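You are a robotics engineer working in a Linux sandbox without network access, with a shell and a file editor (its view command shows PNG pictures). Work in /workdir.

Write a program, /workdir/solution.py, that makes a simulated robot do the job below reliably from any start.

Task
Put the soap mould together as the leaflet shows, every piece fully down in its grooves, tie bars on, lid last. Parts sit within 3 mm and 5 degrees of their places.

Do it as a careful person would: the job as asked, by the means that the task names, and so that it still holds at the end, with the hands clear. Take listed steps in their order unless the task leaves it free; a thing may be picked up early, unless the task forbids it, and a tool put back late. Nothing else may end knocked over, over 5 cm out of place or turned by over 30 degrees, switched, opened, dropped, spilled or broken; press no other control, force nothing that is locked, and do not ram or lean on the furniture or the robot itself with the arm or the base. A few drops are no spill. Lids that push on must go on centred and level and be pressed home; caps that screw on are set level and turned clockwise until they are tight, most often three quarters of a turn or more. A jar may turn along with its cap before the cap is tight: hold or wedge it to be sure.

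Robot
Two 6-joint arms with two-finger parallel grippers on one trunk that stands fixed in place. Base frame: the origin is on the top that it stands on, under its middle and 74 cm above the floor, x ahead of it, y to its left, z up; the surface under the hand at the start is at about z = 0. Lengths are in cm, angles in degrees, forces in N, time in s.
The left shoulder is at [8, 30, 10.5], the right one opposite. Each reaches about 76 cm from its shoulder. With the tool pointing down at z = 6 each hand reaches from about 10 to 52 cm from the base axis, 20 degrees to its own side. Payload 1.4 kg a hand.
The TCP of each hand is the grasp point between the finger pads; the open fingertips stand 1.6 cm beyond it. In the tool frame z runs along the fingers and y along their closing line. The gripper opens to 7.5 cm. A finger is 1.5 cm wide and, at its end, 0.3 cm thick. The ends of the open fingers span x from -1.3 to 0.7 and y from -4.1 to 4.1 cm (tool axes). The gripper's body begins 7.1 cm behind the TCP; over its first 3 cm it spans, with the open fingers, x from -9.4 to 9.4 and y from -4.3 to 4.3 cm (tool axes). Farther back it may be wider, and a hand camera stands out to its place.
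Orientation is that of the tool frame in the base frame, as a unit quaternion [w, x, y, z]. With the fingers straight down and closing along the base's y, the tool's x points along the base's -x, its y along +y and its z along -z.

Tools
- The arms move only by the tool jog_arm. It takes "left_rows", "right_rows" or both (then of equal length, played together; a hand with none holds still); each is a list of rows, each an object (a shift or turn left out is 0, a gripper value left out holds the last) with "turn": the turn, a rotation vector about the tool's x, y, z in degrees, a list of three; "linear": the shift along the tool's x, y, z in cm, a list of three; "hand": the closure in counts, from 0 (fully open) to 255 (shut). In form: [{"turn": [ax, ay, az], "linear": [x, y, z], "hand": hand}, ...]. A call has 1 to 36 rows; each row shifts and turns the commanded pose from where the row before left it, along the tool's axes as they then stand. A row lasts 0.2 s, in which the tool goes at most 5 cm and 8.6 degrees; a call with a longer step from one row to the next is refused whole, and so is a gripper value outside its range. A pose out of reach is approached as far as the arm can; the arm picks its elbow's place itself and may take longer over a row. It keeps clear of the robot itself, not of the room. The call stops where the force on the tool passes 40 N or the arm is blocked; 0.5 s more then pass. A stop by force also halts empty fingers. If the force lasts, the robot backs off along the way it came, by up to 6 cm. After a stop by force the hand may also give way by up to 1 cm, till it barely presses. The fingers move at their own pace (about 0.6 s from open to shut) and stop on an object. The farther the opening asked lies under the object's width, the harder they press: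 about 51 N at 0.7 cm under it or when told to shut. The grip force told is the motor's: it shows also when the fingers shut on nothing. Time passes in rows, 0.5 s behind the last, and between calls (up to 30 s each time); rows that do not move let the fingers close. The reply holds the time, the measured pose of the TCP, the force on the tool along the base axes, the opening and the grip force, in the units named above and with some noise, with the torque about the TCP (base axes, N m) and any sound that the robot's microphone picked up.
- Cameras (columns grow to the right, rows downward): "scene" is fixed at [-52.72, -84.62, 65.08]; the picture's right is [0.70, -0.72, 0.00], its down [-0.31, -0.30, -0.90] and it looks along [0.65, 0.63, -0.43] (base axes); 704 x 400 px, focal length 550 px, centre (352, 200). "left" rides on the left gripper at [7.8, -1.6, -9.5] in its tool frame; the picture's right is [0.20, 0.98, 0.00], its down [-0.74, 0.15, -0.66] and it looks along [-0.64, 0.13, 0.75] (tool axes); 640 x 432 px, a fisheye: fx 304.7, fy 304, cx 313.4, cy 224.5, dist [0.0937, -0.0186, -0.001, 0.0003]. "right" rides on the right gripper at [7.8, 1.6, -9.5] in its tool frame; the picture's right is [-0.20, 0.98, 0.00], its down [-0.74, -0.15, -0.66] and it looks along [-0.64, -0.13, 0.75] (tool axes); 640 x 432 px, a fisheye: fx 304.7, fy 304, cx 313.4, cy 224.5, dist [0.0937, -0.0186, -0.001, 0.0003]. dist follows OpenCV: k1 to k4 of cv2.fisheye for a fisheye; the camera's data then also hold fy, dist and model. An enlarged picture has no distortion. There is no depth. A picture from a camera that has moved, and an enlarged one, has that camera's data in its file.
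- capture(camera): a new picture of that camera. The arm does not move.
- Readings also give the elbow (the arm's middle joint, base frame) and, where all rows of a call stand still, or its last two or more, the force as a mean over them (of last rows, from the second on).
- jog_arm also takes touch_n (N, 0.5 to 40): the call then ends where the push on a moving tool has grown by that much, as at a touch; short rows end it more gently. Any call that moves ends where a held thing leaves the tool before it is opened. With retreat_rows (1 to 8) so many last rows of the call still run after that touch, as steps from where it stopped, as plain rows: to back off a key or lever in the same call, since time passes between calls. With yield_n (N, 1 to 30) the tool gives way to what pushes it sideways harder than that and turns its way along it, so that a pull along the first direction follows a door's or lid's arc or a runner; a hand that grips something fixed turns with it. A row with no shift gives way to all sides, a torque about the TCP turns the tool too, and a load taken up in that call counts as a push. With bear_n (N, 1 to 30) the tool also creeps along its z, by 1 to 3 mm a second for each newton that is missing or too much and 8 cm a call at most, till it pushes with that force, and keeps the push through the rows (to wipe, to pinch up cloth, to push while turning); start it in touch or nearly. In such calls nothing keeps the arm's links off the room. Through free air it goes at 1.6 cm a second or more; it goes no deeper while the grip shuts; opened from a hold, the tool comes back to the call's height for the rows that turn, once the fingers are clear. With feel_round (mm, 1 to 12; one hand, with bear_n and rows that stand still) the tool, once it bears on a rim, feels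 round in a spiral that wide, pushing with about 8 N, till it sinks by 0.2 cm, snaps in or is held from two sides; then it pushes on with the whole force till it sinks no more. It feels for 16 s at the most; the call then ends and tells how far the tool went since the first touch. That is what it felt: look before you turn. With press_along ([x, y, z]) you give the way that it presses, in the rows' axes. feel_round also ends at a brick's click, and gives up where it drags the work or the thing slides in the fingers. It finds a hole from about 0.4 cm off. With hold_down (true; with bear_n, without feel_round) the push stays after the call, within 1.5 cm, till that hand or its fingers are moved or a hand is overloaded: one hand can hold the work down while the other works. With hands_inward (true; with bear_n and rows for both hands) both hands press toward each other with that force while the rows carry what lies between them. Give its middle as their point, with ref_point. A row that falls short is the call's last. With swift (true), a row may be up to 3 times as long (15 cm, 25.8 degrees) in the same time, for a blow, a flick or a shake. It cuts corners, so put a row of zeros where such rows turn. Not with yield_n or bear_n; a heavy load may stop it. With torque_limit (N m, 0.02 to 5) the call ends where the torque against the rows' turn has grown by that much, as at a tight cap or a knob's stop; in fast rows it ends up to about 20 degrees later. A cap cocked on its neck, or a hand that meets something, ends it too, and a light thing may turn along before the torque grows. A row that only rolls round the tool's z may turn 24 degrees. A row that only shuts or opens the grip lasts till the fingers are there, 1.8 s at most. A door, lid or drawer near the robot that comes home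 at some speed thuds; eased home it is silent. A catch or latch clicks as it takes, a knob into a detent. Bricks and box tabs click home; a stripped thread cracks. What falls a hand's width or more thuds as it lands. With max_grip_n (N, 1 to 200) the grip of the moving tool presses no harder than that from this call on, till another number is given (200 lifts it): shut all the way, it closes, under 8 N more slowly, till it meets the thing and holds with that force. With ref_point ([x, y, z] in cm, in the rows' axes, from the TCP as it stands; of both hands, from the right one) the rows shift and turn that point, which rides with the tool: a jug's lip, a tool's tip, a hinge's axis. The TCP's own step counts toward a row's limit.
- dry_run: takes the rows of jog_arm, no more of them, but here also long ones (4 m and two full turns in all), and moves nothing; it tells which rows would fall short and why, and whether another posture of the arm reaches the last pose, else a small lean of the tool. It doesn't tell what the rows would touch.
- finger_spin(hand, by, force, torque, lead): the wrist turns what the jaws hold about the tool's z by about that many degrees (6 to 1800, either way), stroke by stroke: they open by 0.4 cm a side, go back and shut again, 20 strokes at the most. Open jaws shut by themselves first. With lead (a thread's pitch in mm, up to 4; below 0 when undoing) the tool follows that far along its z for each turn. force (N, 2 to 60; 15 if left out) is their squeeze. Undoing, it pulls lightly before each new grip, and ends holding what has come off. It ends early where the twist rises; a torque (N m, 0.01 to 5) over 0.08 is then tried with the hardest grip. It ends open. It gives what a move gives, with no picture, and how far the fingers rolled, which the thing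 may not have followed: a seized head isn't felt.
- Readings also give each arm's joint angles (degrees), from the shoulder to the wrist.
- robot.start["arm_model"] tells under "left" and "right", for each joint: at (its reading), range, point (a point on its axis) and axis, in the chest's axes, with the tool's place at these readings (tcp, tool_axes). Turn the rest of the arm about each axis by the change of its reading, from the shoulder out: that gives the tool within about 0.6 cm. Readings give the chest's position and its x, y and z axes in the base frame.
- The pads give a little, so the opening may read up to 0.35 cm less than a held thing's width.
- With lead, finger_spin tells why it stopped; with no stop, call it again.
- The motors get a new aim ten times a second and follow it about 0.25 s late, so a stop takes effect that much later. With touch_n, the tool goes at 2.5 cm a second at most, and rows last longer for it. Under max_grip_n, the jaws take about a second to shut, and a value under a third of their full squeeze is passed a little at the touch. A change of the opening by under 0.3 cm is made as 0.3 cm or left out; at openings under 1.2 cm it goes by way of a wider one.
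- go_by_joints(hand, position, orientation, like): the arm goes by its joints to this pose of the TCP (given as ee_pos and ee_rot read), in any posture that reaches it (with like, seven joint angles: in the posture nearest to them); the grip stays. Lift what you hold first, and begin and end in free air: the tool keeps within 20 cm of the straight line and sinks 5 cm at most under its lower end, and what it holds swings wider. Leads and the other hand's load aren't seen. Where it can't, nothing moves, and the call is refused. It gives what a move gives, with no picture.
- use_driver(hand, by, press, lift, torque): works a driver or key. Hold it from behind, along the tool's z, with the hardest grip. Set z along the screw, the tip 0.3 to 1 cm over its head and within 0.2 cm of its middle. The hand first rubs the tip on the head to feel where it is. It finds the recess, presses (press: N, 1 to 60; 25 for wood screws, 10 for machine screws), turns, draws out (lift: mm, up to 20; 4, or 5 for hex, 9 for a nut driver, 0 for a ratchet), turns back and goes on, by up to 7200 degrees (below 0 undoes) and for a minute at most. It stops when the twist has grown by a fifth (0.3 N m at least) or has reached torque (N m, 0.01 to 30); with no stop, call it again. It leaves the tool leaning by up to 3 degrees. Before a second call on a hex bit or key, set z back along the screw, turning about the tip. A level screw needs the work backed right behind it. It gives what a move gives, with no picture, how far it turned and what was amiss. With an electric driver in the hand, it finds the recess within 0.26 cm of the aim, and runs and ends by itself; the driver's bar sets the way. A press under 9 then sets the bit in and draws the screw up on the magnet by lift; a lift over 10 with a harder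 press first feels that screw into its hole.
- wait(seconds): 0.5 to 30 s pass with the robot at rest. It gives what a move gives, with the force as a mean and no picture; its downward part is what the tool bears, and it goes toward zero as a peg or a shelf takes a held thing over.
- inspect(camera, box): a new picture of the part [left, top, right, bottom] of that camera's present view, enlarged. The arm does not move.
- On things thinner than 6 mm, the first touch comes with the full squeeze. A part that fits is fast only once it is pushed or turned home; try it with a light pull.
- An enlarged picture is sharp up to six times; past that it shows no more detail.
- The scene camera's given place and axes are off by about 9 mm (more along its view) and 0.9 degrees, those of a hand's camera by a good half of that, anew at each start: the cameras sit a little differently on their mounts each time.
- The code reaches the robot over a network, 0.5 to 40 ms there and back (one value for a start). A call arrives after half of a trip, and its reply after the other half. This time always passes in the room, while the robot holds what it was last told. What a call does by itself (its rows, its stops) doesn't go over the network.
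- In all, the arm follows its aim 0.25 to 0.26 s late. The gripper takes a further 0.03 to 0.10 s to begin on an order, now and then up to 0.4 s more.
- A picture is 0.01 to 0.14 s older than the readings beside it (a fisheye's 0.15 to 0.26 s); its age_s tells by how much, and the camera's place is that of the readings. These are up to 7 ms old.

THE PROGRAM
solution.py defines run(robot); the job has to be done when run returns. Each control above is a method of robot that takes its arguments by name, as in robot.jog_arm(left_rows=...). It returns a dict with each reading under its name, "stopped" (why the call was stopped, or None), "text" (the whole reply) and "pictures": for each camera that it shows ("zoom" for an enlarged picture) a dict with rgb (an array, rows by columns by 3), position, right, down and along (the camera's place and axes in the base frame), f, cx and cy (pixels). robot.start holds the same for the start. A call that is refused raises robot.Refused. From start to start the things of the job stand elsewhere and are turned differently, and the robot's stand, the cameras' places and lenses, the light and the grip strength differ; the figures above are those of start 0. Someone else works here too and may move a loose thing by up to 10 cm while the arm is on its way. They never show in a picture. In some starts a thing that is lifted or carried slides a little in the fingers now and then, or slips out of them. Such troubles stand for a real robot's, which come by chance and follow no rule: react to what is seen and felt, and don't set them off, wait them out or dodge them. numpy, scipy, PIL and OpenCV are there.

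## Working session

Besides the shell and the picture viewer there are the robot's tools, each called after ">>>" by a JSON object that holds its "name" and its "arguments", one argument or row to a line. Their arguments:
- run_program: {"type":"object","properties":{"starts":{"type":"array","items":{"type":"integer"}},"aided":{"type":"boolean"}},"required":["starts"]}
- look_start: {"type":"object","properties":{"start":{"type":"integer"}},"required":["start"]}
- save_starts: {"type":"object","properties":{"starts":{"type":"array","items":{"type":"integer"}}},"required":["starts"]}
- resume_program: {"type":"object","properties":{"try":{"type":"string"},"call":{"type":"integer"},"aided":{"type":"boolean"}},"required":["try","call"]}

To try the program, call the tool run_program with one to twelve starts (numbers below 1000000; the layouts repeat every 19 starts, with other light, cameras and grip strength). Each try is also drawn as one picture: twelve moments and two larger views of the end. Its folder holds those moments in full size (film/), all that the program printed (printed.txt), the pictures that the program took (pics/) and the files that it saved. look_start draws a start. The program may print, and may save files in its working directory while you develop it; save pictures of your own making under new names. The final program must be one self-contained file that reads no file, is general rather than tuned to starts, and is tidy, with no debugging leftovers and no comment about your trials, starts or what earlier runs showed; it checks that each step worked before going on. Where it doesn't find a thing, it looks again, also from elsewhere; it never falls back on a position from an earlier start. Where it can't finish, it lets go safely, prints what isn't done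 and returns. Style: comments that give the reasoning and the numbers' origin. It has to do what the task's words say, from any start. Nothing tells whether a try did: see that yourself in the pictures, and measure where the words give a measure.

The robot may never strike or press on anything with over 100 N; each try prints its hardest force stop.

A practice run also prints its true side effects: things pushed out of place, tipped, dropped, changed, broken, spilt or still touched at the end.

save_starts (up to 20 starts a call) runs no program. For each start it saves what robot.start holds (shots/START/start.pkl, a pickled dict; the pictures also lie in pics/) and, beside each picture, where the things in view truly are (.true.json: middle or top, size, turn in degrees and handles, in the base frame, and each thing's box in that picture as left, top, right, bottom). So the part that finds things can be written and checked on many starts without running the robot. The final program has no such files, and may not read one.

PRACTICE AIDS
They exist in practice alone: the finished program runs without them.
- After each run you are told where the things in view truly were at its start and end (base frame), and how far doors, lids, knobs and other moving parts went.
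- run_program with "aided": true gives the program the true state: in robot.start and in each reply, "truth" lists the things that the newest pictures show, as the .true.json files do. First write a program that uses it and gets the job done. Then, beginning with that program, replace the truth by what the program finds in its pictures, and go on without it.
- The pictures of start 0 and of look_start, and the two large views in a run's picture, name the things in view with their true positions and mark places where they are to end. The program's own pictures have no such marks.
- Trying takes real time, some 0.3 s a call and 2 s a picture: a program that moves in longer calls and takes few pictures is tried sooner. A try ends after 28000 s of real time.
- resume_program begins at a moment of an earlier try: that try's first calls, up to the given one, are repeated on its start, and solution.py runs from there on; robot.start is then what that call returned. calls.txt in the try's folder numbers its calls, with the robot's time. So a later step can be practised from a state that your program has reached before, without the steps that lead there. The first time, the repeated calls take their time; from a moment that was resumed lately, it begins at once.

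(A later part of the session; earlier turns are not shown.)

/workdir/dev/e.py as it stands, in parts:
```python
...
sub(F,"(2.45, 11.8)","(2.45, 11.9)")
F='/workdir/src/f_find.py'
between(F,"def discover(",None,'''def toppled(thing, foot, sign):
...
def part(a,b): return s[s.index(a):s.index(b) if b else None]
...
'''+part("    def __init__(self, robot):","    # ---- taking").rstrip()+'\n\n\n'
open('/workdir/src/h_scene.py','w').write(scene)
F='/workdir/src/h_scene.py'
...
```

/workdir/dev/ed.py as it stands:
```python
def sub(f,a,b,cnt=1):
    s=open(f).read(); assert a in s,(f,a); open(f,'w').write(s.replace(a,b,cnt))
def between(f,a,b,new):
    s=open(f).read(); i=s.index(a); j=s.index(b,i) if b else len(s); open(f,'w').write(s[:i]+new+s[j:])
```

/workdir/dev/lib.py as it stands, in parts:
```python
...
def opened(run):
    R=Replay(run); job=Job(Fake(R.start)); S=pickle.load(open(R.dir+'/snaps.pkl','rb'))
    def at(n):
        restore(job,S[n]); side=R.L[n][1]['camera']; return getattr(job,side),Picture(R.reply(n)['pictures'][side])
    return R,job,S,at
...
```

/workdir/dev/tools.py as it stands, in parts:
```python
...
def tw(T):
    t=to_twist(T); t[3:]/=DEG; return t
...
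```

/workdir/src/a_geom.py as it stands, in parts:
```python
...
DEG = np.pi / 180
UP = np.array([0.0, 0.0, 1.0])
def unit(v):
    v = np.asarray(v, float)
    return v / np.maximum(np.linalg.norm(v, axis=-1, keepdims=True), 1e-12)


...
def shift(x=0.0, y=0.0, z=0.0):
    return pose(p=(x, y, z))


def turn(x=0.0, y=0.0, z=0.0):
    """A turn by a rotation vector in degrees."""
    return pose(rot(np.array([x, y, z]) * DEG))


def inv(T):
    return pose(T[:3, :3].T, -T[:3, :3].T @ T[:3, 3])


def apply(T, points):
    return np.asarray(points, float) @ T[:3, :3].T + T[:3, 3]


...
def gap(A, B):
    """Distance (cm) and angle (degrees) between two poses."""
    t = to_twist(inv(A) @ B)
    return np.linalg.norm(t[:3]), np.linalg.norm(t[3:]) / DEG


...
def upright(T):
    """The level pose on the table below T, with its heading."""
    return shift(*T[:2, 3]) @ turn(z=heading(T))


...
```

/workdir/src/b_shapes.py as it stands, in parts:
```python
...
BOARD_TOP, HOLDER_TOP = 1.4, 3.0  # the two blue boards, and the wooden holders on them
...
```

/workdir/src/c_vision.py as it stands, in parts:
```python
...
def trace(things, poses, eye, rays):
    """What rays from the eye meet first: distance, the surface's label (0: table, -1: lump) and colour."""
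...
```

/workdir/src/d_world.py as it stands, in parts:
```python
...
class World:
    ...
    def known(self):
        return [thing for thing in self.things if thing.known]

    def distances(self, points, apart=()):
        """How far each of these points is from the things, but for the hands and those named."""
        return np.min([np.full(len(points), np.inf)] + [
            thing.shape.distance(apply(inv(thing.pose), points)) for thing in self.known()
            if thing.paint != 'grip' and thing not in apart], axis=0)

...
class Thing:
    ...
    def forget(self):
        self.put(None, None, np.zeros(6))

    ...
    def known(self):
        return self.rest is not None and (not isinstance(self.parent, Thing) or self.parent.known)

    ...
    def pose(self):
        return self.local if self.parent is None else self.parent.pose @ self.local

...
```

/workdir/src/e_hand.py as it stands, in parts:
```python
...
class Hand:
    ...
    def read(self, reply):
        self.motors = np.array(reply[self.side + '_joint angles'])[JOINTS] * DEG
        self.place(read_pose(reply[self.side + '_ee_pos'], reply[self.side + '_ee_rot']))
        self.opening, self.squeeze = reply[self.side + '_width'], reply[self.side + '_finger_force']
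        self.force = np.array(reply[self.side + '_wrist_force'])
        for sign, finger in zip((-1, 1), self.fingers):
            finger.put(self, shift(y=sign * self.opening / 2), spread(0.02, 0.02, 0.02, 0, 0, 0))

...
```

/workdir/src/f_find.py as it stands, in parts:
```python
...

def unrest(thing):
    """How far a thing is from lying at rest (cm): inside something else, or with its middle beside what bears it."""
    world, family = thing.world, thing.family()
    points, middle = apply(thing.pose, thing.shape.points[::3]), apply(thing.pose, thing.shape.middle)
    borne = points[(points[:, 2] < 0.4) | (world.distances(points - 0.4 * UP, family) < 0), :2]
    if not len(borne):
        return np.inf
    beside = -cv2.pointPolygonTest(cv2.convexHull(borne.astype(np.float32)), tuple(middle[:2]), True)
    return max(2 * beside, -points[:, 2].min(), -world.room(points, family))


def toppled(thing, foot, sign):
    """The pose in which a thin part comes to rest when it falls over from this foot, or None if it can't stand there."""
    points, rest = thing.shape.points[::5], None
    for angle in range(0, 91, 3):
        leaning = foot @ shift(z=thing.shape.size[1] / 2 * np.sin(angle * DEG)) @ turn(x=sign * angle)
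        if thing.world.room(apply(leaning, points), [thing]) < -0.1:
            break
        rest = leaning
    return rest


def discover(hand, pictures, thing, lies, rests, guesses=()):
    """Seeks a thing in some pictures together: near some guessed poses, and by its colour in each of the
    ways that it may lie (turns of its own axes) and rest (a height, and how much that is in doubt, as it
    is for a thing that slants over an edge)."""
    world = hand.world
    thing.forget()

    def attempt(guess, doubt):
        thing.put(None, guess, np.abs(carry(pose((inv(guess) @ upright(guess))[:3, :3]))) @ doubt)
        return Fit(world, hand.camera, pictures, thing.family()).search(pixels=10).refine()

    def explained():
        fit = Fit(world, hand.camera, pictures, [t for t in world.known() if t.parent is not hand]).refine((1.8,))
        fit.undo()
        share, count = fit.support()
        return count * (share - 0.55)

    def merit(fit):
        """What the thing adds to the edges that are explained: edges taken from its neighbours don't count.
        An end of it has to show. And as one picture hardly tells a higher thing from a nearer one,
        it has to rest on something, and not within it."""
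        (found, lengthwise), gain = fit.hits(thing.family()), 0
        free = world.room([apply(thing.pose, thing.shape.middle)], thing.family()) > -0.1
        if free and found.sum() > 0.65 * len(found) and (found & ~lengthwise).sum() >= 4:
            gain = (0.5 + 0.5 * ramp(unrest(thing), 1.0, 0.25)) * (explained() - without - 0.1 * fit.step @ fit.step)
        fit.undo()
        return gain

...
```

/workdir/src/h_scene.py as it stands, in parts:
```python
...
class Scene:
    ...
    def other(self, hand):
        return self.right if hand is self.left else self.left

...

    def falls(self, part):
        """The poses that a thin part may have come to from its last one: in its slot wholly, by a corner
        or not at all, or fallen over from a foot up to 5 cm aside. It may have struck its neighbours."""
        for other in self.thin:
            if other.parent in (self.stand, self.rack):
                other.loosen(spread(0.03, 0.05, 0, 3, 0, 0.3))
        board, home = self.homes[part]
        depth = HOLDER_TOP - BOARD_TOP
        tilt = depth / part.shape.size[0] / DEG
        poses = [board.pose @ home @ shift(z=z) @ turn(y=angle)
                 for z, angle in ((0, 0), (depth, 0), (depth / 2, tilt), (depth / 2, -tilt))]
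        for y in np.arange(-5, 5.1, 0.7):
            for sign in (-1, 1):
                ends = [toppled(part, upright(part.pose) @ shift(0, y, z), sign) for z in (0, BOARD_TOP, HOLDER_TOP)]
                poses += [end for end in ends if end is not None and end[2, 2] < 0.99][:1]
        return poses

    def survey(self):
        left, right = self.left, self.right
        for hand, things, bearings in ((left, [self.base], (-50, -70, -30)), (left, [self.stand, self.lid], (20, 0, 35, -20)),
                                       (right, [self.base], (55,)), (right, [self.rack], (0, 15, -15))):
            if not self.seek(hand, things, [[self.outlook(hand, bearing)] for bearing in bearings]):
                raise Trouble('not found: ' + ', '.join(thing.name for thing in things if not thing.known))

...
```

View /workdir/pics/m.png

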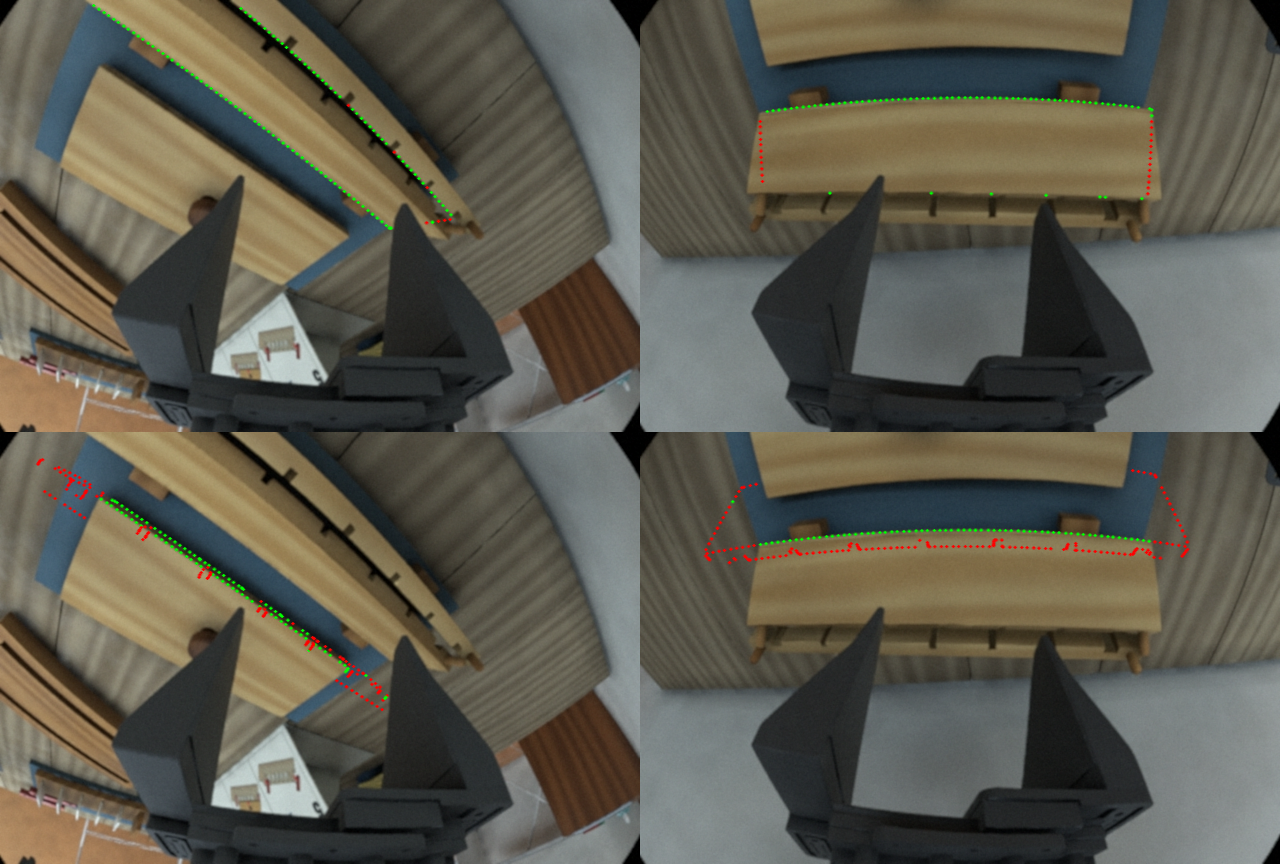

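```bash
cd /workdir && python3 - <<'E'
import sys; sys.path.insert(0,'dev')
from ed import *
f='src/f_find.py'
between(f,"def unrest(","def discover(",'''def unrest(thing):
    """How far a thing is from lying at rest (cm): inside something else, or with its middle beside all that it touches."""
    world, family = thing.world, thing.family()
    points, middle = apply(thing.pose, thing.shape.points[::3]), apply(thing.pose, thing.shape.middle)
    gaps = np.minimum(points[:, 2], world.distances(points, family))
    if gaps.min() > 0.4:
        return np.inf
    hull = cv2.convexHull(points[gaps <= 0.4, :2].astype(np.float32))
    return max(-2 * cv2.pointPolygonTest(hull, tuple(middle[:2]), True), -gaps.min())


def toppled(thing, foot):
    """The poses in which a thin part may come to rest when it falls over near this level pose.
    Its cross section is let down on the skyline of the other things, at each lean and place."""
    (length, thick, height), step, sky = thing.shape.size, 0.1, 1e4
    others = [other for other in thing.world.known() if other.paint != 'grip' and other is not thing]
    grid = np.array(list(product(np.arange(-15, 15, step), np.linspace(-0.45, 0.45, 19) * length, [0])))[:, [1, 0, 2]]
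    eye = foot[:3, 3] + sky * UP
    rays = unit(apply(foot, grid) - eye)
    skyline = (sky + rays[:, 2] * trace(others, [other.pose for other in others], eye, rays)[0]).reshape(-1, 19).max(1)
    walls = cv2.dilate(skyline, np.ones((7, 1))).ravel()  # a wall within 3 mm may hold it up
    outline = np.array(list(product([0], (-thick / 2, 0, thick / 2), np.linspace(0, height, 60))))
    rests = []
    for lean, y in product(range(-90, 91, 3), np.arange(-6, 6, 0.2)):
        place = shift(y=y) @ turn(x=lean)
        points, middle = apply(place, outline), apply(place, thing.shape.middle)
        cells = np.rint((points[:, 1] + 15) / step).astype(int)
        z = (skyline[cells] - points[:, 2]).max()
        touching = points[walls[cells] > z + points[:, 2] - 0.15, 1]
        if touching.min() < middle[1] < touching.max() and np.ptp(touching) > 0.3 * thick:
            rests.append((z + middle[2], foot @ shift(z=z) @ place))
    poses = []
    for _, place in sorted(rests, key=lambda rest: rest[0]):
        if all(np.divide(gap(place, other), (1.0, 10)).max() > 1 for other in poses):
            poses.append(place)
    return poses


''')
sub(f,"if free and found.sum() > 0.65 * len(found) and (found & ~lengthwise).sum() >= 4:","if free and found.sum() > 0.65 * len(found) and found[~lengthwise].sum() >= max(4, 0.35 * (~lengthwise).sum()):")
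f='src/h_scene.py'
between(f,"    def falls(","    def survey",'''    def falls(self, thing, last):
        """The poses that a thing may have come to from its last one. A thin part may be in its slot
        wholly, by a corner or not at all, or it may have fallen over."""
        if thing not in self.thin:
            return [last]
        board, home = self.homes[thing]
        depth = HOLDER_TOP - BOARD_TOP
        tilt = depth / thing.shape.size[0] / DEG
        ways_in = (0, 0), (depth, 0), (depth / 2, tilt), (depth / 2, -tilt)
        return [last, *[board.pose @ home @ shift(z=z) @ turn(y=angle) for z, angle in ways_in], *toppled(thing, upright(last))]

''')
E
cat > /tmp/t2.py <<'E'
exec(open('/workdir/dev/lib.py').read())
for run,n,nm,k in (('028_start4',63,'sides',0),('028_start3',245,'dividers',0),('028_start3',245,'dividers',2)):
    R,job,S,at=opened(run); at(n); part=getattr(job,nm)[k]; board,home=job.homes[part]
    print('now',tw(inv(board.pose@home)@part.pose)); part.forget(); t0=time.time()
    G=toppled(part,upright(board.pose@home)); print(len(G),time.time()-t0)
    print(' | '.join('%.1f %.1f %.0f'%tuple(tw(inv(board.pose@home)@g)[[1,2,3]]) for g in G))
E
OMP_NUM_THREADS=1 python3 /tmp/t2.py
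```

```text
now [ 0.6   0.41  1.32 41.1   0.06 -0.12]
53 0.6161086559295654
5.8 2.1 87 | -4.0 2.3 -90 | -2.4 2.3 -90 | 3.8 2.3 90 | 4.8 2.3 90 | 1.4 2.3 -90 | 2.4 2.3 90 | -5.0 2.4 -90 | 2.2 1.0 -60 | 2.4 2.3 78 | 1.4 2.3 -78 | 3.2 1.3 -57 | 0.0 0.0 -0 | 2.8 0.0 -0 | 3.8 0.0 -0 | 3.4 0.3 21 | 3.2 0.2 -18 | 1.8 2.3 66 | 0.6 1.3 48 | 4.0 2.0 -60 | 5.0 2.0 -54 | 1.2 2.2 54 | 5.8 1.9 -42 | 5.2 3.3 -69 | 5.2 4.3 -84 | 0.0 1.1 6 | 0.0 1.1 -6 | -0.2 2.0 39 | 5.8 2.8 -57 | 5.2 1.4 9 | 5.8 1.4 -3 | 4.8 1.5 -3 | -1.4 2.0 30 | -1.4 1.6 -9 | 1.2 1.6 9 | 1.4 1.6 -9 | -4.2 1.6 3 | -3.2 1.6 -0 | -2.4 1.9 21 | -2.2 1.7 3 | -1.2 1.7 3 | 2.2 1.7 3 | -4.2 1.7 -9 | -4.2 5.5 15 | -3.8 6.4 27 | -2.8 7.7 54 | -2.4 8.6 69 | -2.2 9.3 81 | -3.4 7.1 39 | -3.2 9.9 90 | -4.6 6.7 12 | -4.4 7.3 24 | -6.0 9.2 3
now [  0.78  -4.22   1.76 -89.92  -0.06   0.13]
55 0.5124340057373047
4.0 -1.2 -90 | 5.0 -1.2 -90 | 5.8 -1.3 51 | 5.2 -0.5 57 | 4.2 -1.4 -0 | 5.4 -1.4 -0 | 4.4 0.2 60 | 4.6 1.0 75 | 4.6 1.6 87 | -4.2 1.8 -90 | 1.2 1.8 90 | -3.2 1.8 -90 | -2.0 1.8 -90 | -0.8 1.8 -90 | 2.2 1.8 90 | 3.2 1.8 90 | 4.2 0.0 48 | 1.2 1.8 78 | 4.0 -0.0 -3 | 2.2 0.0 9 | 0.0 0.0 -0 | 2.2 0.0 -3 | 0.8 1.8 66 | 0.2 1.5 54 | -5.0 1.7 45 | -0.6 1.7 42 | -6.0 1.7 36 | -1.6 1.7 33 | -2.6 1.7 21 | -6.0 1.6 -15 | -0.2 1.6 -3 | 1.8 1.6 -3 | -3.4 1.6 9 | -6.0 1.6 -0 | -5.0 1.6 -0 | -2.4 1.6 -0 | -1.4 1.6 -0 | -4.0 1.6 -3 | 0.8 1.6 -0 | -5.0 2.7 54 | -5.0 3.8 66 | -6.0 2.7 -21 | -4.8 4.7 78 | -3.0 2.8 24 | -3.6 2.7 12 | -2.4 3.3 39 | -2.0 3.7 51 | -5.2 2.8 -6 | -1.6 4.6 69 | -1.4 5.2 81 | -5.0 5.6 90 | -4.0 5.6 90 | -3.8 3.7 12 | -5.0 4.0 -3 | -4.8 5.5 3
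now [-0.02  0.04  0.02  0.18 -0.08  0.11]
68 0.6755056381225586
-4.4 1.8 -90 | 1.0 1.8 90 | 2.0 1.8 90 | -3.4 1.8 -90 | 3.0 1.8 90 | -2.4 1.8 -90 | 4.0 1.8 90 | -1.4 1.8 -90 | 5.0 2.1 -90 | -1.2 1.8 -78 | 1.0 1.8 78 | 0.0 0.0 -0 | -0.8 1.8 -66 | 0.8 1.8 66 | 0.2 1.5 54 | -0.2 1.5 -54 | -5.0 1.8 45 | -0.8 1.7 42 | 0.6 1.7 -42 | -6.0 1.7 36 | -1.8 1.7 33 | 1.6 1.7 -33 | -2.8 1.7 21 | 2.6 1.7 -21 | -6.0 1.6 -15 | -0.2 1.6 -3 | -3.6 1.6 9 | -6.0 1.6 -0 | -5.0 1.6 -0 | -2.6 1.6 -0 | 3.4 1.6 -9 | -1.6 1.6 -0 | -4.0 1.6 -3 | 0.8 1.6 -0 | 1.8 1.6 -0 | 2.8 1.6 3 | 3.8 1.6 3 | -5.0 2.8 54 | 5.8 2.0 12 | 5.2 1.9 -0 | -5.0 3.9 66 | -3.2 2.7 21 | -6.0 2.7 -21 | 3.2 2.7 -21 | -4.8 4.8 78 | -2.6 3.2 36 | 2.6 3.2 -36 | -2.2 3.6 48 | 2.2 3.6 -48 | -1.8 4.3 63 | -4.0 2.8 6 | -5.2 2.8 -6 | 1.8 4.3 -63 | 4.0 2.8 -6 | -1.6 4.9 75 | -6.0 5.0 78 | 1.6 4.9 -75 | -1.6 5.5 87 | -3.4 5.6 90 | 1.6 5.5 -87 | -6.0 5.7 90 | -4.8 5.7 90 | 5.8 3.1 18 | 5.2 3.7 6 | -4.2 4.0 3 | 4.2 4.0 -3 | -4.4 5.5 -3 | 4.4 5.5 3
```

```bash
cd /workdir && wc -l src/*.py && ls old dev && cat src/a_geom.py src/b_shapes.py
```

```text
   105 src/a_geom.py
   180 src/b_shapes.py
   165 src/c_vision.py
   200 src/d_world.py
   337 src/e_hand.py
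   152 src/f_find.py
   180 src/g_seat.py
   230 src/h_scene.py
   236 src/i_take.py
   233 src/j_job.py
    17 src/z_run.py
  2035 total
dev:
back.py
base0.py
calib.pkl
calib.py
calib2.py
cam.py
col.py
col2.py
d.json
dims.py
dims2.py
drag.py
e.py
e1.py
e2.py
e3.py
e4.py
e5.py
ed.py
es.py
es2.py
fin.py
fing.py
gather.py
harness.py
hc.py
held.py
held2.py
ih.py
j1.py
j2.py
j3.py
jl.py
kin.py
lag.py
lay.py
lib.py
mk.sh
mm.py
mo.py
moves.py
notes.py
nv.py
pins.py
planes.py
rch.py
reach.py
reach2.py
rect.py
replay.py
sc.py
sl.py
snap.py
st.py
stub.py
t1.py
t2.py
t3.py
t4.py
td.py
td2.py
td3.py
tf.py
tf2.py
tf3.py
tl.py
tl2.py
tm.py
tools.py
tr.py
v1.py
views.py
watch.py
x1.py
x2.py
x3.py
x4.py
x5.py
x6.py
x7.py
x8.py
x9.py
z1.py

old:
lib.py
src_v0
v016
v020
v022
v024
v027
import re
from functools import partial
from itertools import product

import cv2
import numpy as np
from scipy.linalg import block_diag


# ---------------------------------------------------------------- rigid motions
# A pose is a 4 x 4 matrix in cm. A twist is (shift in cm, rotation vector in radians).

DEG = np.pi / 180
UP = np.array([0.0, 0.0, 1.0])


def unit(v):
    v = np.asarray(v, float)
    return v / np.maximum(np.linalg.norm(v, axis=-1, keepdims=True), 1e-12)


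def rot(vector):
    return cv2.Rodrigues(np.asarray(vector, float).reshape(3))[0]


def rotvec(R):
    v = np.array([R[2, 1] - R[1, 2], R[0, 2] - R[2, 0], R[1, 0] - R[0, 1]]) / 2
    sine, cosine = np.linalg.norm(v), (np.trace(R) - 1) / 2
    if cosine < -0.99:
        return cv2.Rodrigues(np.ascontiguousarray(R))[0].ravel()
    return v * np.arctan2(sine, cosine) / max(sine, 1e-12)


def nearest_rotation(M):
    u, _, vt = np.linalg.svd(np.asarray(M, float))
    return u @ vt


def pose(R=np.eye(3), p=(0, 0, 0)):
    T = np.eye(4)
    T[:3, :3], T[:3, 3] = R, p
    return T


def shift(x=0.0, y=0.0, z=0.0):
    return pose(p=(x, y, z))


def turn(x=0.0, y=0.0, z=0.0):
    """A turn by a rotation vector in degrees."""
    return pose(rot(np.array([x, y, z]) * DEG))


def inv(T):
    return pose(T[:3, :3].T, -T[:3, :3].T @ T[:3, 3])


def apply(T, points):
    return np.asarray(points, float) @ T[:3, :3].T + T[:3, 3]


def from_twist(t):
    return pose(rot(t[3:]), t[:3])


def to_twist(T):
    return np.r_[T[:3, 3], rotvec(T[:3, :3])]


def carry(T):
    """Converts a twist in the axes of T into a twist in the axes that T is given in."""
    R = T[:3, :3]
    return np.block([[R, np.cross(T[:3, 3], R.T).T], [np.zeros((3, 3)), R]])


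def blend(A, B, share):
    """The pose on the straight way from A to B."""
    return pose(A[:3, :3] @ rot(share * rotvec(A[:3, :3].T @ B[:3, :3])),
                A[:3, 3] + share * (B[:3, 3] - A[:3, 3]))


def gap(A, B):
    """Distance (cm) and angle (degrees) between two poses."""
    t = to_twist(inv(A) @ B)
    return np.linalg.norm(t[:3]), np.linalg.norm(t[3:]) / DEG


def heading(T):
    return np.arctan2(T[1, 0], T[0, 0]) / DEG


def upright(T):
    """The level pose on the table below T, with its heading."""
    return shift(*T[:2, 3]) @ turn(z=heading(T))


def wrap(angle, period=360.0):
    return (angle + period / 2) % period - period / 2


def spread(x, y, z, about_x, about_y, about_z):
    """Standard deviations of a twist, given in cm and degrees."""
    return np.array([x, y, z, about_x * DEG, about_y * DEG, about_z * DEG])


# ---------------------------------------------------------------- the parts
# Sizes in cm, measured on enlarged pictures of the kit. Every part has its origin in the middle
# of its underside, x along its length, y through its thickness and z up.

BASE_SIZE = (37.0, 15.0, 2.6)
SIDE_SIZE = (33.0, 1.4, 7.3)
END_SIZE = (9.6, 0.975, 6.0)
DIVIDER_SIZE = (9.6, 0.35, 5.45)
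TIE_SIZE = (12.8, 2.2, 1.5)
LID_SIZE, PLUG_SIZE = (27.8, 11.3, 1.0), (25.7, 8.1, 0.4)  # the plug under the lid goes into the mould
PLAY = 0.1  # a groove is this much wider and longer than its side
GROOVE_Y, GROOVE_FLOOR = 4.95, 1.2
SLOT_DEPTH, SLOT_PITCH, END_X = 0.6, 4.414, 13.535
END_SLOT, DIVIDER_SLOT = 1.1, 0.5
PIN_X, PIN_WIDTH, PIN_TOP = 15.3, 0.8, 9.2
MOULD_TOP = BASE_SIZE[2] + END_SIZE[2]
KNOB_WIDTH, KNOB_TOP = 3.0, 4.0
BOARD_TOP, HOLDER_TOP = 1.4, 3.0  # the two blue boards, and the wooden holders on them
RACK_X, RACK_Y, STAND_Y = 4.6 * np.arange(7) - 13.6, 5.0, (4.5, 10.0)  # the holders' slots
HOLDER_PLAY = 0.15

# Colours of upward faces as the hand cameras show them; only their differences are used.
PAINT = dict(table=(128, 118, 103), beech=(142, 110, 76), pine=(170, 147, 105), white=(208, 210, 212),
             red=(165, 77, 76), blue=(73, 98, 117), walnut=(87, 65, 51), grip=(58, 58, 58))
WALL, NOOK = -0.35, -1.0  # log brightness of an upright face, and of a face inside a groove


def taper(low, high, z, paint, nooks=(), wall=WALL):
    """A piece between two rectangles (x limits, y limits) at the heights z. nooks names its
    faces inside grooves: 0 to 5 for -x, +x, -y, +y, -z, +z."""
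    corners = [[[(sorted(r[0])[i], sorted(r[1])[j], h) for r, h in zip((low, high), z)]
                for j in (0, 1)] for i in (0, 1)]
    shade = np.array([wall, wall, wall, wall, NOOK, 0.0]) * (paint != 'grip')
    shade[list(nooks)] = NOOK
    return np.array(corners, float), np.log(PAINT[paint]) + shade[:, None]


def block(x, y, z, paint, nooks=(), wall=WALL):
    return taper((x, y), (x, y), z, paint, nooks, wall)


def around(middle, width):
    return middle - width / 2, middle + width / 2


class Shape:
    """A part as a union of six-faced pieces, with points along its outer edges. Round details
    are given as rough pieces (lumps), which hide things but have no edges to fit. glare is how much
    brighter or darker than expected the light may make a face."""

    def __init__(self, pieces, lumps=(), bevel=0.03, glare=0.25):
        corners = np.array([p[0] for p in [*pieces, *lumps]])
        self.tones = np.array([p[1] for p in [*pieces, *lumps]])
        self.solid, self.bevel, self.glare = len(pieces), bevel, glare
        self.bounds = np.array([corners.reshape(-1, 3).min(0), corners.reshape(-1, 3).max(0)])
        body = corners[:max(self.solid, 1)].reshape(-1, 3)  # the bounds without the lumps
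        self.body = np.array([body.min(0), body.max(0)])
        self.corners = np.stack(np.meshgrid(*self.body.T), -1).reshape(-1, 3)
        self.middle, self.size = self.body.mean(0), np.ptp(self.body, axis=0)
        faces = np.concatenate([np.moveaxis(corners, 1 + axis, 1) for axis in range(3)], 1)
        middles = faces.mean((2, 3))
        self.normals = unit(np.cross(faces[:, :, 1, 1] - faces[:, :, 0, 0], faces[:, :, 1, 0] - faces[:, :, 0, 1]))
        self.normals *= np.sign((self.normals * (middles - middles.mean(1, keepdims=True))).sum(2, keepdims=True))
        self.offsets = (self.normals * middles).sum(2)
        planes = np.rint(200 * np.dstack([self.normals, self.offsets])).astype(int).reshape(-1, 4)
        self.planes = np.unique(planes, axis=0, return_inverse=True)[1].reshape(-1, 6)

        rows = [np.zeros((0, 13))]
        for piece, normals in zip(corners[:self.solid], self.normals):
            for a, b, c in ((0, 1, 2), (1, 2, 0), (2, 0, 1)):
                for i, j in ((0, 0), (0, 1), (1, 0), (1, 1)):
                    start, end = piece.transpose(a, b, c, 3)[:, i, j]
                    along, n1, n2 = unit(end - start), normals[2 * b + i], normals[2 * c + j]
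                    p = start + np.arange(0.08, np.linalg.norm(end - start) - 0.079, 0.08)[:, None] * along
                    # A piece's edge is an edge of the part where its three other quadrants are empty.
                    p = p[np.all([self.distance(p + 0.01 * d, self.solid) > 0 for d in (n1 + n2, n1 - n2, n2 - n1)], 0)]
                    rows.append(np.c_[p, np.tile(np.r_[along, n1, n2, len(rows)], (len(p), 1))])
        rows = np.vstack(rows)
        self.points, self.along, self.face1, self.face2 = (rows[:, k:k + 3] for k in (0, 3, 6, 9))
        self.edge = rows[:, 12].astype(int)
        self.short = np.bincount(self.edge)[self.edge] < 16

    def distance(self, points, pieces=None):
        """How far points lie outside the part at least; below 0 inside."""
        return (np.tensordot(points, self.normals[:pieces], (1, 2)) - self.offsets[:pieces]).max(2).min(1)

    def cast(self, origin, rays):
        """For rays from one point: the distance to the part, the piece and the face that they meet."""
        reach = np.full(len(rays), np.inf)
        piece, face = np.zeros(len(rays), int), np.zeros(len(rays), int)
        t = (self.bounds - origin)[:, None] / np.where(rays == 0, 1e-12, rays)
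        near = np.flatnonzero(np.maximum(t.min(0).max(1), 0) <= t.max(0).min(1))
        if len(near):
            rate = np.tensordot(self.normals.swapaxes(0, 1), rays[near], (2, 1))
            t = (self.offsets - self.normals @ origin).T[:, :, None] / np.where(rate == 0, 1e-12, rate)
            enter, leave = np.where(rate < 0, t, -np.inf), np.where(rate < 0, np.inf, t).min(0)
            first = enter.max(0)
            first[(first > leave) | (first < 0)] = np.inf
            k, n = first.argmin(0), np.arange(len(near))
            reach[near], piece[near], face[near] = first[k, n], k, enter[:, k, n].argmax(0)
        return reach, piece, face


def plain(size, paint, **details):
    return Shape([block(around(0, size[0]), around(0, size[1]), (0, size[2]), paint)], **details)


def base_shape():
    length, width, height = BASE_SIZE
    rise, half = (GROOVE_FLOOR, height), (SIDE_SIZE[0] + PLAY) / 2
    inner, outer = around(GROOVE_Y, SIDE_SIZE[1] + PLAY)
    return Shape([block(around(0, length), around(0, width), (0, GROOVE_FLOOR), 'beech', [5]),
                  block((-half, half), (-inner, inner), rise, 'beech', [2, 3]),
                  block((-half, half), (outer, width / 2), rise, 'beech', [2]),
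                  block((-half, half), (-outer, -width / 2), rise, 'beech', [3]),
                  block((half, length / 2), around(0, width), rise, 'beech', [0]),
                  block((-half, -length / 2), around(0, width), rise, 'beech', [1])])


def side_shape():
    """Its slots face -y."""
    length, thick, height = SIDE_SIZE
    slots = [around(-END_X, END_SLOT),
             *[around(k * SLOT_PITCH, DIVIDER_SLOT) for k in range(-2, 3)],
             around(END_X, END_SLOT)]
    teeth = between_slots(-length / 2, length / 2, slots)
    back = SLOT_DEPTH - thick / 2
    pieces = [block(around(0, length), (back, thick / 2), (0, height), 'pine', [2])]
    pieces += [block(x, (-thick / 2, back), (0, height), 'pine', [f for f in (0, 1) if abs(x[f]) < length / 2])
               for x in teeth]
    pins = [block(around(x, PIN_WIDTH), around(0, PIN_WIDTH), (height, PIN_TOP), 'beech') for x in (-PIN_X, PIN_X)]
    return Shape(pieces, pins)


def lid_shape():
    """The light may show its rim as bright as its top, so only its outline counts."""
    plate = PLUG_SIZE[2], PLUG_SIZE[2] + LID_SIZE[2]
    return Shape([block(around(0, PLUG_SIZE[0]), around(0, PLUG_SIZE[1]), (0, plate[0]), 'pine', [0, 1, 2, 3]),
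                  block(around(0, LID_SIZE[0]), around(0, LID_SIZE[1]), plate, 'pine', wall=0)],
                 [block(around(0, KNOB_WIDTH), around(0, KNOB_WIDTH), (plate[1], KNOB_TOP), 'walnut')], 0.24)


def between_slots(low, high, slots):
    """The stretches from low to high that these slots leave."""
    return np.r_[low, np.ravel(slots), high].reshape(-1, 2)


def rack_shape():
    """The board with the slotted block that the dividers and end boards stand in."""
    length, rise, row = around(0.1, 31.0), (BOARD_TOP, HOLDER_TOP), around(RACK_Y, END_SIZE[0] + HOLDER_PLAY)
    slots = [around(x, size[1] + HOLDER_PLAY) for x, size in zip(RACK_X, 5 * [DIVIDER_SIZE] + 2 * [END_SIZE])]
    return Shape([block(around(0, 35), around(0, 23), (0, BOARD_TOP), 'blue'),
                  block(length, (RACK_Y - 5.8, row[0]), rise, 'beech', [3]),
                  block(length, (row[1], RACK_Y + 5.8), rise, 'beech', [2]),
                  *[block(x, row, rise, 'beech', [f for f in (0, 1) if x[f] not in length])
                    for x in between_slots(*length, slots)]], bevel=0.1)


def stand_shape():
    """The board with the two holders that the sides stand in."""
    length, slots = (2.45, 11.9), [around(y, SIDE_SIZE[1] + HOLDER_PLAY) for y in STAND_Y]
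    holders = [block(around(x, 3), y, (BOARD_TOP, HOLDER_TOP), 'beech') for x in (-11.1, 11.1) for y in between_slots(*length, slots)]
    return Shape([block(around(0, 35), around(0, 25), (0, BOARD_TOP), 'blue'), *holders], bevel=0.1)


# Sections through a finger in the tool's axes: z, the limits in x, and the thickness.
FINGER = [(-5.0, (-5.2, 0.75), 2.34), (-1.0, (-2.5, 0.72), 0.72), (0.9, (-1.12, 0.73), 0.39), (1.6, (-0.38, 0.7), 0.28)]


def finger_shape(sign):
    """The finger on this side of y, with its pad at y = 0; the lump is its carriage."""
    pieces = [taper((a[1], (0, sign * a[2])), (b[1], (0, sign * b[2])), (a[0], b[0]), 'grip')
              for a, b in zip(FINGER, FINGER[1:])]
    return Shape(pieces, [block((-5.5, 1.0), (0, sign * 2.6), (-7.1, FINGER[0][0]), 'grip')], 0.05)


def palm_shape():
    return Shape([], [block((-9.4, 2.5), (-6.5, 6.5), (-9.0, -6.5), 'grip')])
```

```bash
cd /workdir && cat src/c_vision.py
```

```text
# ---------------------------------------------------------------- pictures and their edges

class Picture:
    """One picture with its lens. offset is where it was taken from, seen from the camera's present place."""

    def __init__(self, data):
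        self.f = np.array([data['f'], data.get('fy', data['f'])])
        self.centre = np.array([data['cx'], data['cy']]) - (0.5 if 'dist' in data else 0.1)
        self.bend = np.r_[np.asarray(data['dist'])[::-1], 1.0] if data.get('model') == 'fisheye' else None
        self.rgb = np.ascontiguousarray(data['rgb'])
        self.size = np.array(self.rgb.shape[1::-1])
        self.smooth = cv2.GaussianBlur(self.rgb.astype(np.float32), (0, 0), 0.7)
        self.offset = np.eye(4)

    def project(self, p):
        """Pixels of points in the camera's frame."""
        if self.bend is None:
            return p[..., :2] / np.maximum(p[..., 2:], 1e-3) * self.f + self.centre
        radius = np.hypot(p[..., 0], p[..., 1]) + 1e-12
        angle = np.arctan2(radius, p[..., 2])
        angle = angle * np.polyval(self.bend, np.minimum(angle, 1.4) ** 2)
        return p[..., :2] * (angle / radius)[..., None] * self.f + self.centre

    def rays(self, pixels):
        flat = (pixels - self.centre) / self.f
        if self.bend is None:
            return unit(np.concatenate([flat, np.ones_like(flat[..., :1])], -1))
        radius = angle = np.linalg.norm(flat, axis=-1, keepdims=True) + 1e-12
        for _ in range(6):
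            angle = radius / np.polyval(self.bend, angle ** 2)
        return np.concatenate([flat / radius * np.sin(angle), np.cos(angle)], -1)

    def shows(self, pixels, border=4):
        inside = ((pixels > border) & (pixels < self.size - 1 - border)).all(-1)
        if self.bend is not None:  # the fisheye's corners are black beyond this radius
            inside &= np.linalg.norm(pixels - self.centre, axis=-1) < 345 - border
        return inside

    def colours(self, pixels):
        return cv2.remap(self.smooth, pixels.astype(np.float32), None, cv2.INTER_LINEAR,
                         borderMode=cv2.BORDER_REPLICATE)


# Brightness, and two hues that count more: shadows change the first and hardly the others.
CONTRAST = np.array([[1 / 3, 1 / 3, 1 / 3], [1.5, -1.5, 0], [0, 1.5, -1.5]])
PLANES = 1000  # more than any shape has; a surface's label is its thing's number times this, plus its plane


def trace(things, poses, eye, rays):
    """What rays from the eye meet first: distance, the surface's label (0: table, -1: lump) and colour."""
    reach = np.where(rays[:, 2] < -1e-6, -eye[2] / np.minimum(rays[:, 2], -1e-6), 1e4)
    label, tone = np.zeros(len(rays), int), np.tile(np.log(PAINT['table']), (len(rays), 1))
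    for k, (thing, where) in enumerate(zip(things, poses)):
        shape, R = thing.shape, where[:3, :3]
        t, piece, face = shape.cast((eye - where[:3, 3]) @ R, rays @ R)
        hit = t < reach
        piece, face = piece[hit], face[hit]
        reach[hit], tone[hit] = t[hit], shape.tones[piece, face]
        label[hit] = np.where(piece < shape.solid, (k + 1) * PLANES + shape.planes[piece, face], -1)
    return reach, label, tone


class Edges:
    """Points on the edges that a picture should show, with the evidence for an edge at each pixel
    along their normals. Things that are not traced only hide others."""

    def __init__(self, picture, camera, poses, things, traced, reach, spacing):
        self.picture, self.reach = picture, reach
        rows = np.vstack([np.zeros((0, 8))] + [self.outline(thing.shape, k, inv(camera) @ poses[k], spacing)
                                               for k, thing in enumerate(things) if thing in traced])
        self.owner, self.edge, self.local = rows[:, 0].astype(int), rows[:, 1].astype(int), rows[:, 2:5]
        self.lengthwise = np.abs(rows[:, 5]) > 0.7
        seen, turned = self.in_camera(camera, poses)
        self.pixel = picture.project(seen)
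        tangent = unit(picture.project(seen + 0.01 * np.einsum('nij,nj->ni', turned, rows[:, 5:])) - self.pixel)
        self.normal = tangent[:, ::-1] * [1, -1]

        # Keep edges that nothing hides and that have a plain surface on either hand:
        # a neighbour within 2.5 pixels would pull the measurement aside.
        probes = self.pixel + np.array([-2.5, -0.4, 0.4, 2.5])[:, None, None] * self.normal
        rays = np.vstack([picture.rays(probes).reshape(-1, 3), unit(seen)]) @ camera[:3, :3].T
        far, label, tone = (a.reshape(5, len(seen), *a.shape[1:]) for a in trace(things, poses, camera[:3, 3], rays))
        rounding = 2 * np.array([t.shape.bevel for t in things])[self.owner] + 0.12
        self.glare = np.array([t.shape.glare for t in things])[self.owner]
        self.step = (tone[3] - tone[0]) @ CONTRAST.T
        keep = far[4] > np.linalg.norm(seen, axis=1) - rounding
        keep &= (label[:4] >= 0).all(0) & (label[0] != label[3]) & (np.linalg.norm(self.step, axis=1) > 0.15)
        keep &= ((label[1:3] == label[0]) | (label[1:3] == label[3])).all(0)
        for name in ('owner', 'edge', 'local', 'lengthwise', 'pixel', 'normal', 'glare', 'step'):
            setattr(self, name, getattr(self, name)[keep])
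        self.measure()

    def outline(self, shape, index, in_camera, spacing):
        """Edge points of one thing, evenly spaced in the picture."""
        sight = inv(in_camera)[:3, 3] - shape.points
        front1, front2 = (sight * shape.face1).sum(1) > 0, (sight * shape.face2).sum(1) > 0
        k = np.flatnonzero(front1 | front2)
        seen = apply(in_camera, shape.points[k])
        pixel = self.picture.project(seen)
        inside = self.picture.shows(pixel) & (seen[:, 2] > 1)
        k, pixel = k[inside], pixel[inside]
        # Short edges get their points closer together, as they alone tell where a thin part ends.
        steps = np.linalg.norm(np.diff(pixel, axis=0, prepend=pixel[:1]), axis=1)
        steps = np.minimum(steps * np.where(shape.short[k], 3, 1), spacing)
        k = k[np.diff(np.cumsum(steps) // spacing, prepend=0) > 0]
        # Edges are rounded: an outline lies where the line of sight grazes the rounding.
        corner = shape.face1[k] + shape.face2[k]
        graze = unit(np.cross(sight[k], shape.along[k]))
        graze *= np.sign((graze * corner).sum(1, keepdims=True))
        out = np.where((front1 & front2)[k, None], unit(corner), graze)
        return np.c_[np.full(len(k), index), shape.edge[k], shape.points[k] + shape.bevel * (out - corner), shape.along[k]]

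    def measure(self):
        """Scores each place along the normals by how well the colours change the expected way."""
        count, reach = len(self.pixel), self.reach
        self.score, self.peaks = np.zeros((count, 2 * reach + 1)), np.full((count, 2 * reach + 1), np.inf)
        if not count:
            return
        across = np.arange(-reach - 2, reach + 3)[:, None] * self.normal[:, None]
        tangent = (self.normal[:, ::-1] * [1, -1])[:, None]
        strip = np.mean([self.picture.colours(self.pixel[:, None] + across + s * tangent) for s in (-1.5, 0, 1.5)], 0)
        level = cv2.blur(strip, (5, 1)) + 8.0
        slope = strip[:, 2:] - strip[:, :-2]
        change = (slope / level[:, 1:-1]) @ CONTRAST.T
        size = np.linalg.norm(change, axis=2) + 1e-9
        expected = unit(self.step + np.array([-1, 1])[:, None, None] * self.glare[:, None] * (1, 0, 0))
        agreement = (change * expected[:, :, None]).sum(3).max(0) / size
        strength = size * np.clip(agreement + 0.3, 0, 1)
        self.score = (strength ** 2 / (strength ** 2 + 0.12 ** 2))[:, 1:-1]
        # The edge's place is where the plain (not the relative) change peaks: that has no bias to the dark.
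        plain_size = np.linalg.norm((slope / level.mean(1, keepdims=True)) @ CONTRAST.T, axis=2)
        before, here, after = plain_size[:, :-2], plain_size[:, 1:-1], plain_size[:, 2:]
        peak = (here > before) & (here >= after) & (self.score > 0.15)
        fraction = 0.5 * (after - before) / np.maximum(2 * here - before - after, 1e-9)
        # Blur spreads light into the dark: an edge shows 0.22 pixels aside for each factor e of contrast.
        light = np.log(strip.mean(2) + 5.0)
        bleed = 0.22 * (light[:, :-4] - light[:, 4:])
        self.peaks = np.where(peak, np.arange(-reach, reach + 1) + fraction - bleed, np.inf)

    def in_camera(self, camera, poses):
        """The points in the camera's frame, and the rotations of their things into it."""
        T = (inv(camera) @ np.array(poses))[self.owner]
        return np.einsum('nij,nj->ni', T[:, :3, :3], self.local) + T[:, :3, 3], T[:, :3, :3]

    def offsets(self, camera, poses):
        """How far the points have moved along their normals, and the slope of that by the twists
        of the camera and of each thing."""
        seen, turned = self.in_camera(camera, poses)
        pixel = self.picture.project(seen)
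        slope = np.stack([((self.picture.project(seen + 1e-4 * e) - pixel) * self.normal).sum(1)
                          for e in np.eye(3)], 1) / 1e-4
        by_twist = np.zeros((len(seen), len(poses) + 1, 6))
        by_twist[:, 0] = -np.c_[slope, np.cross(seen, slope)] @ carry(inv(self.picture.offset))
        own = np.einsum('ni,nij->nj', slope, turned)
        by_twist[np.arange(len(seen)), self.owner + 1] = np.c_[own, np.cross(self.local, own)]
        return ((pixel - self.pixel) * self.normal).sum(1), by_twist.reshape(len(seen), 6 * len(poses) + 6)

    def match(self, moved, width):
        """Distance to the likeliest edge near each point, and that match's weight."""
        miss = self.peaks - moved[:, None]
        weight = self.score * np.maximum(0, 1 - (miss / width) ** 2) ** 2
        best, n = weight.argmax(1), np.arange(len(moved))
        return np.where(weight[n, best] > 0, miss[n, best], 0), weight[n, best]
```

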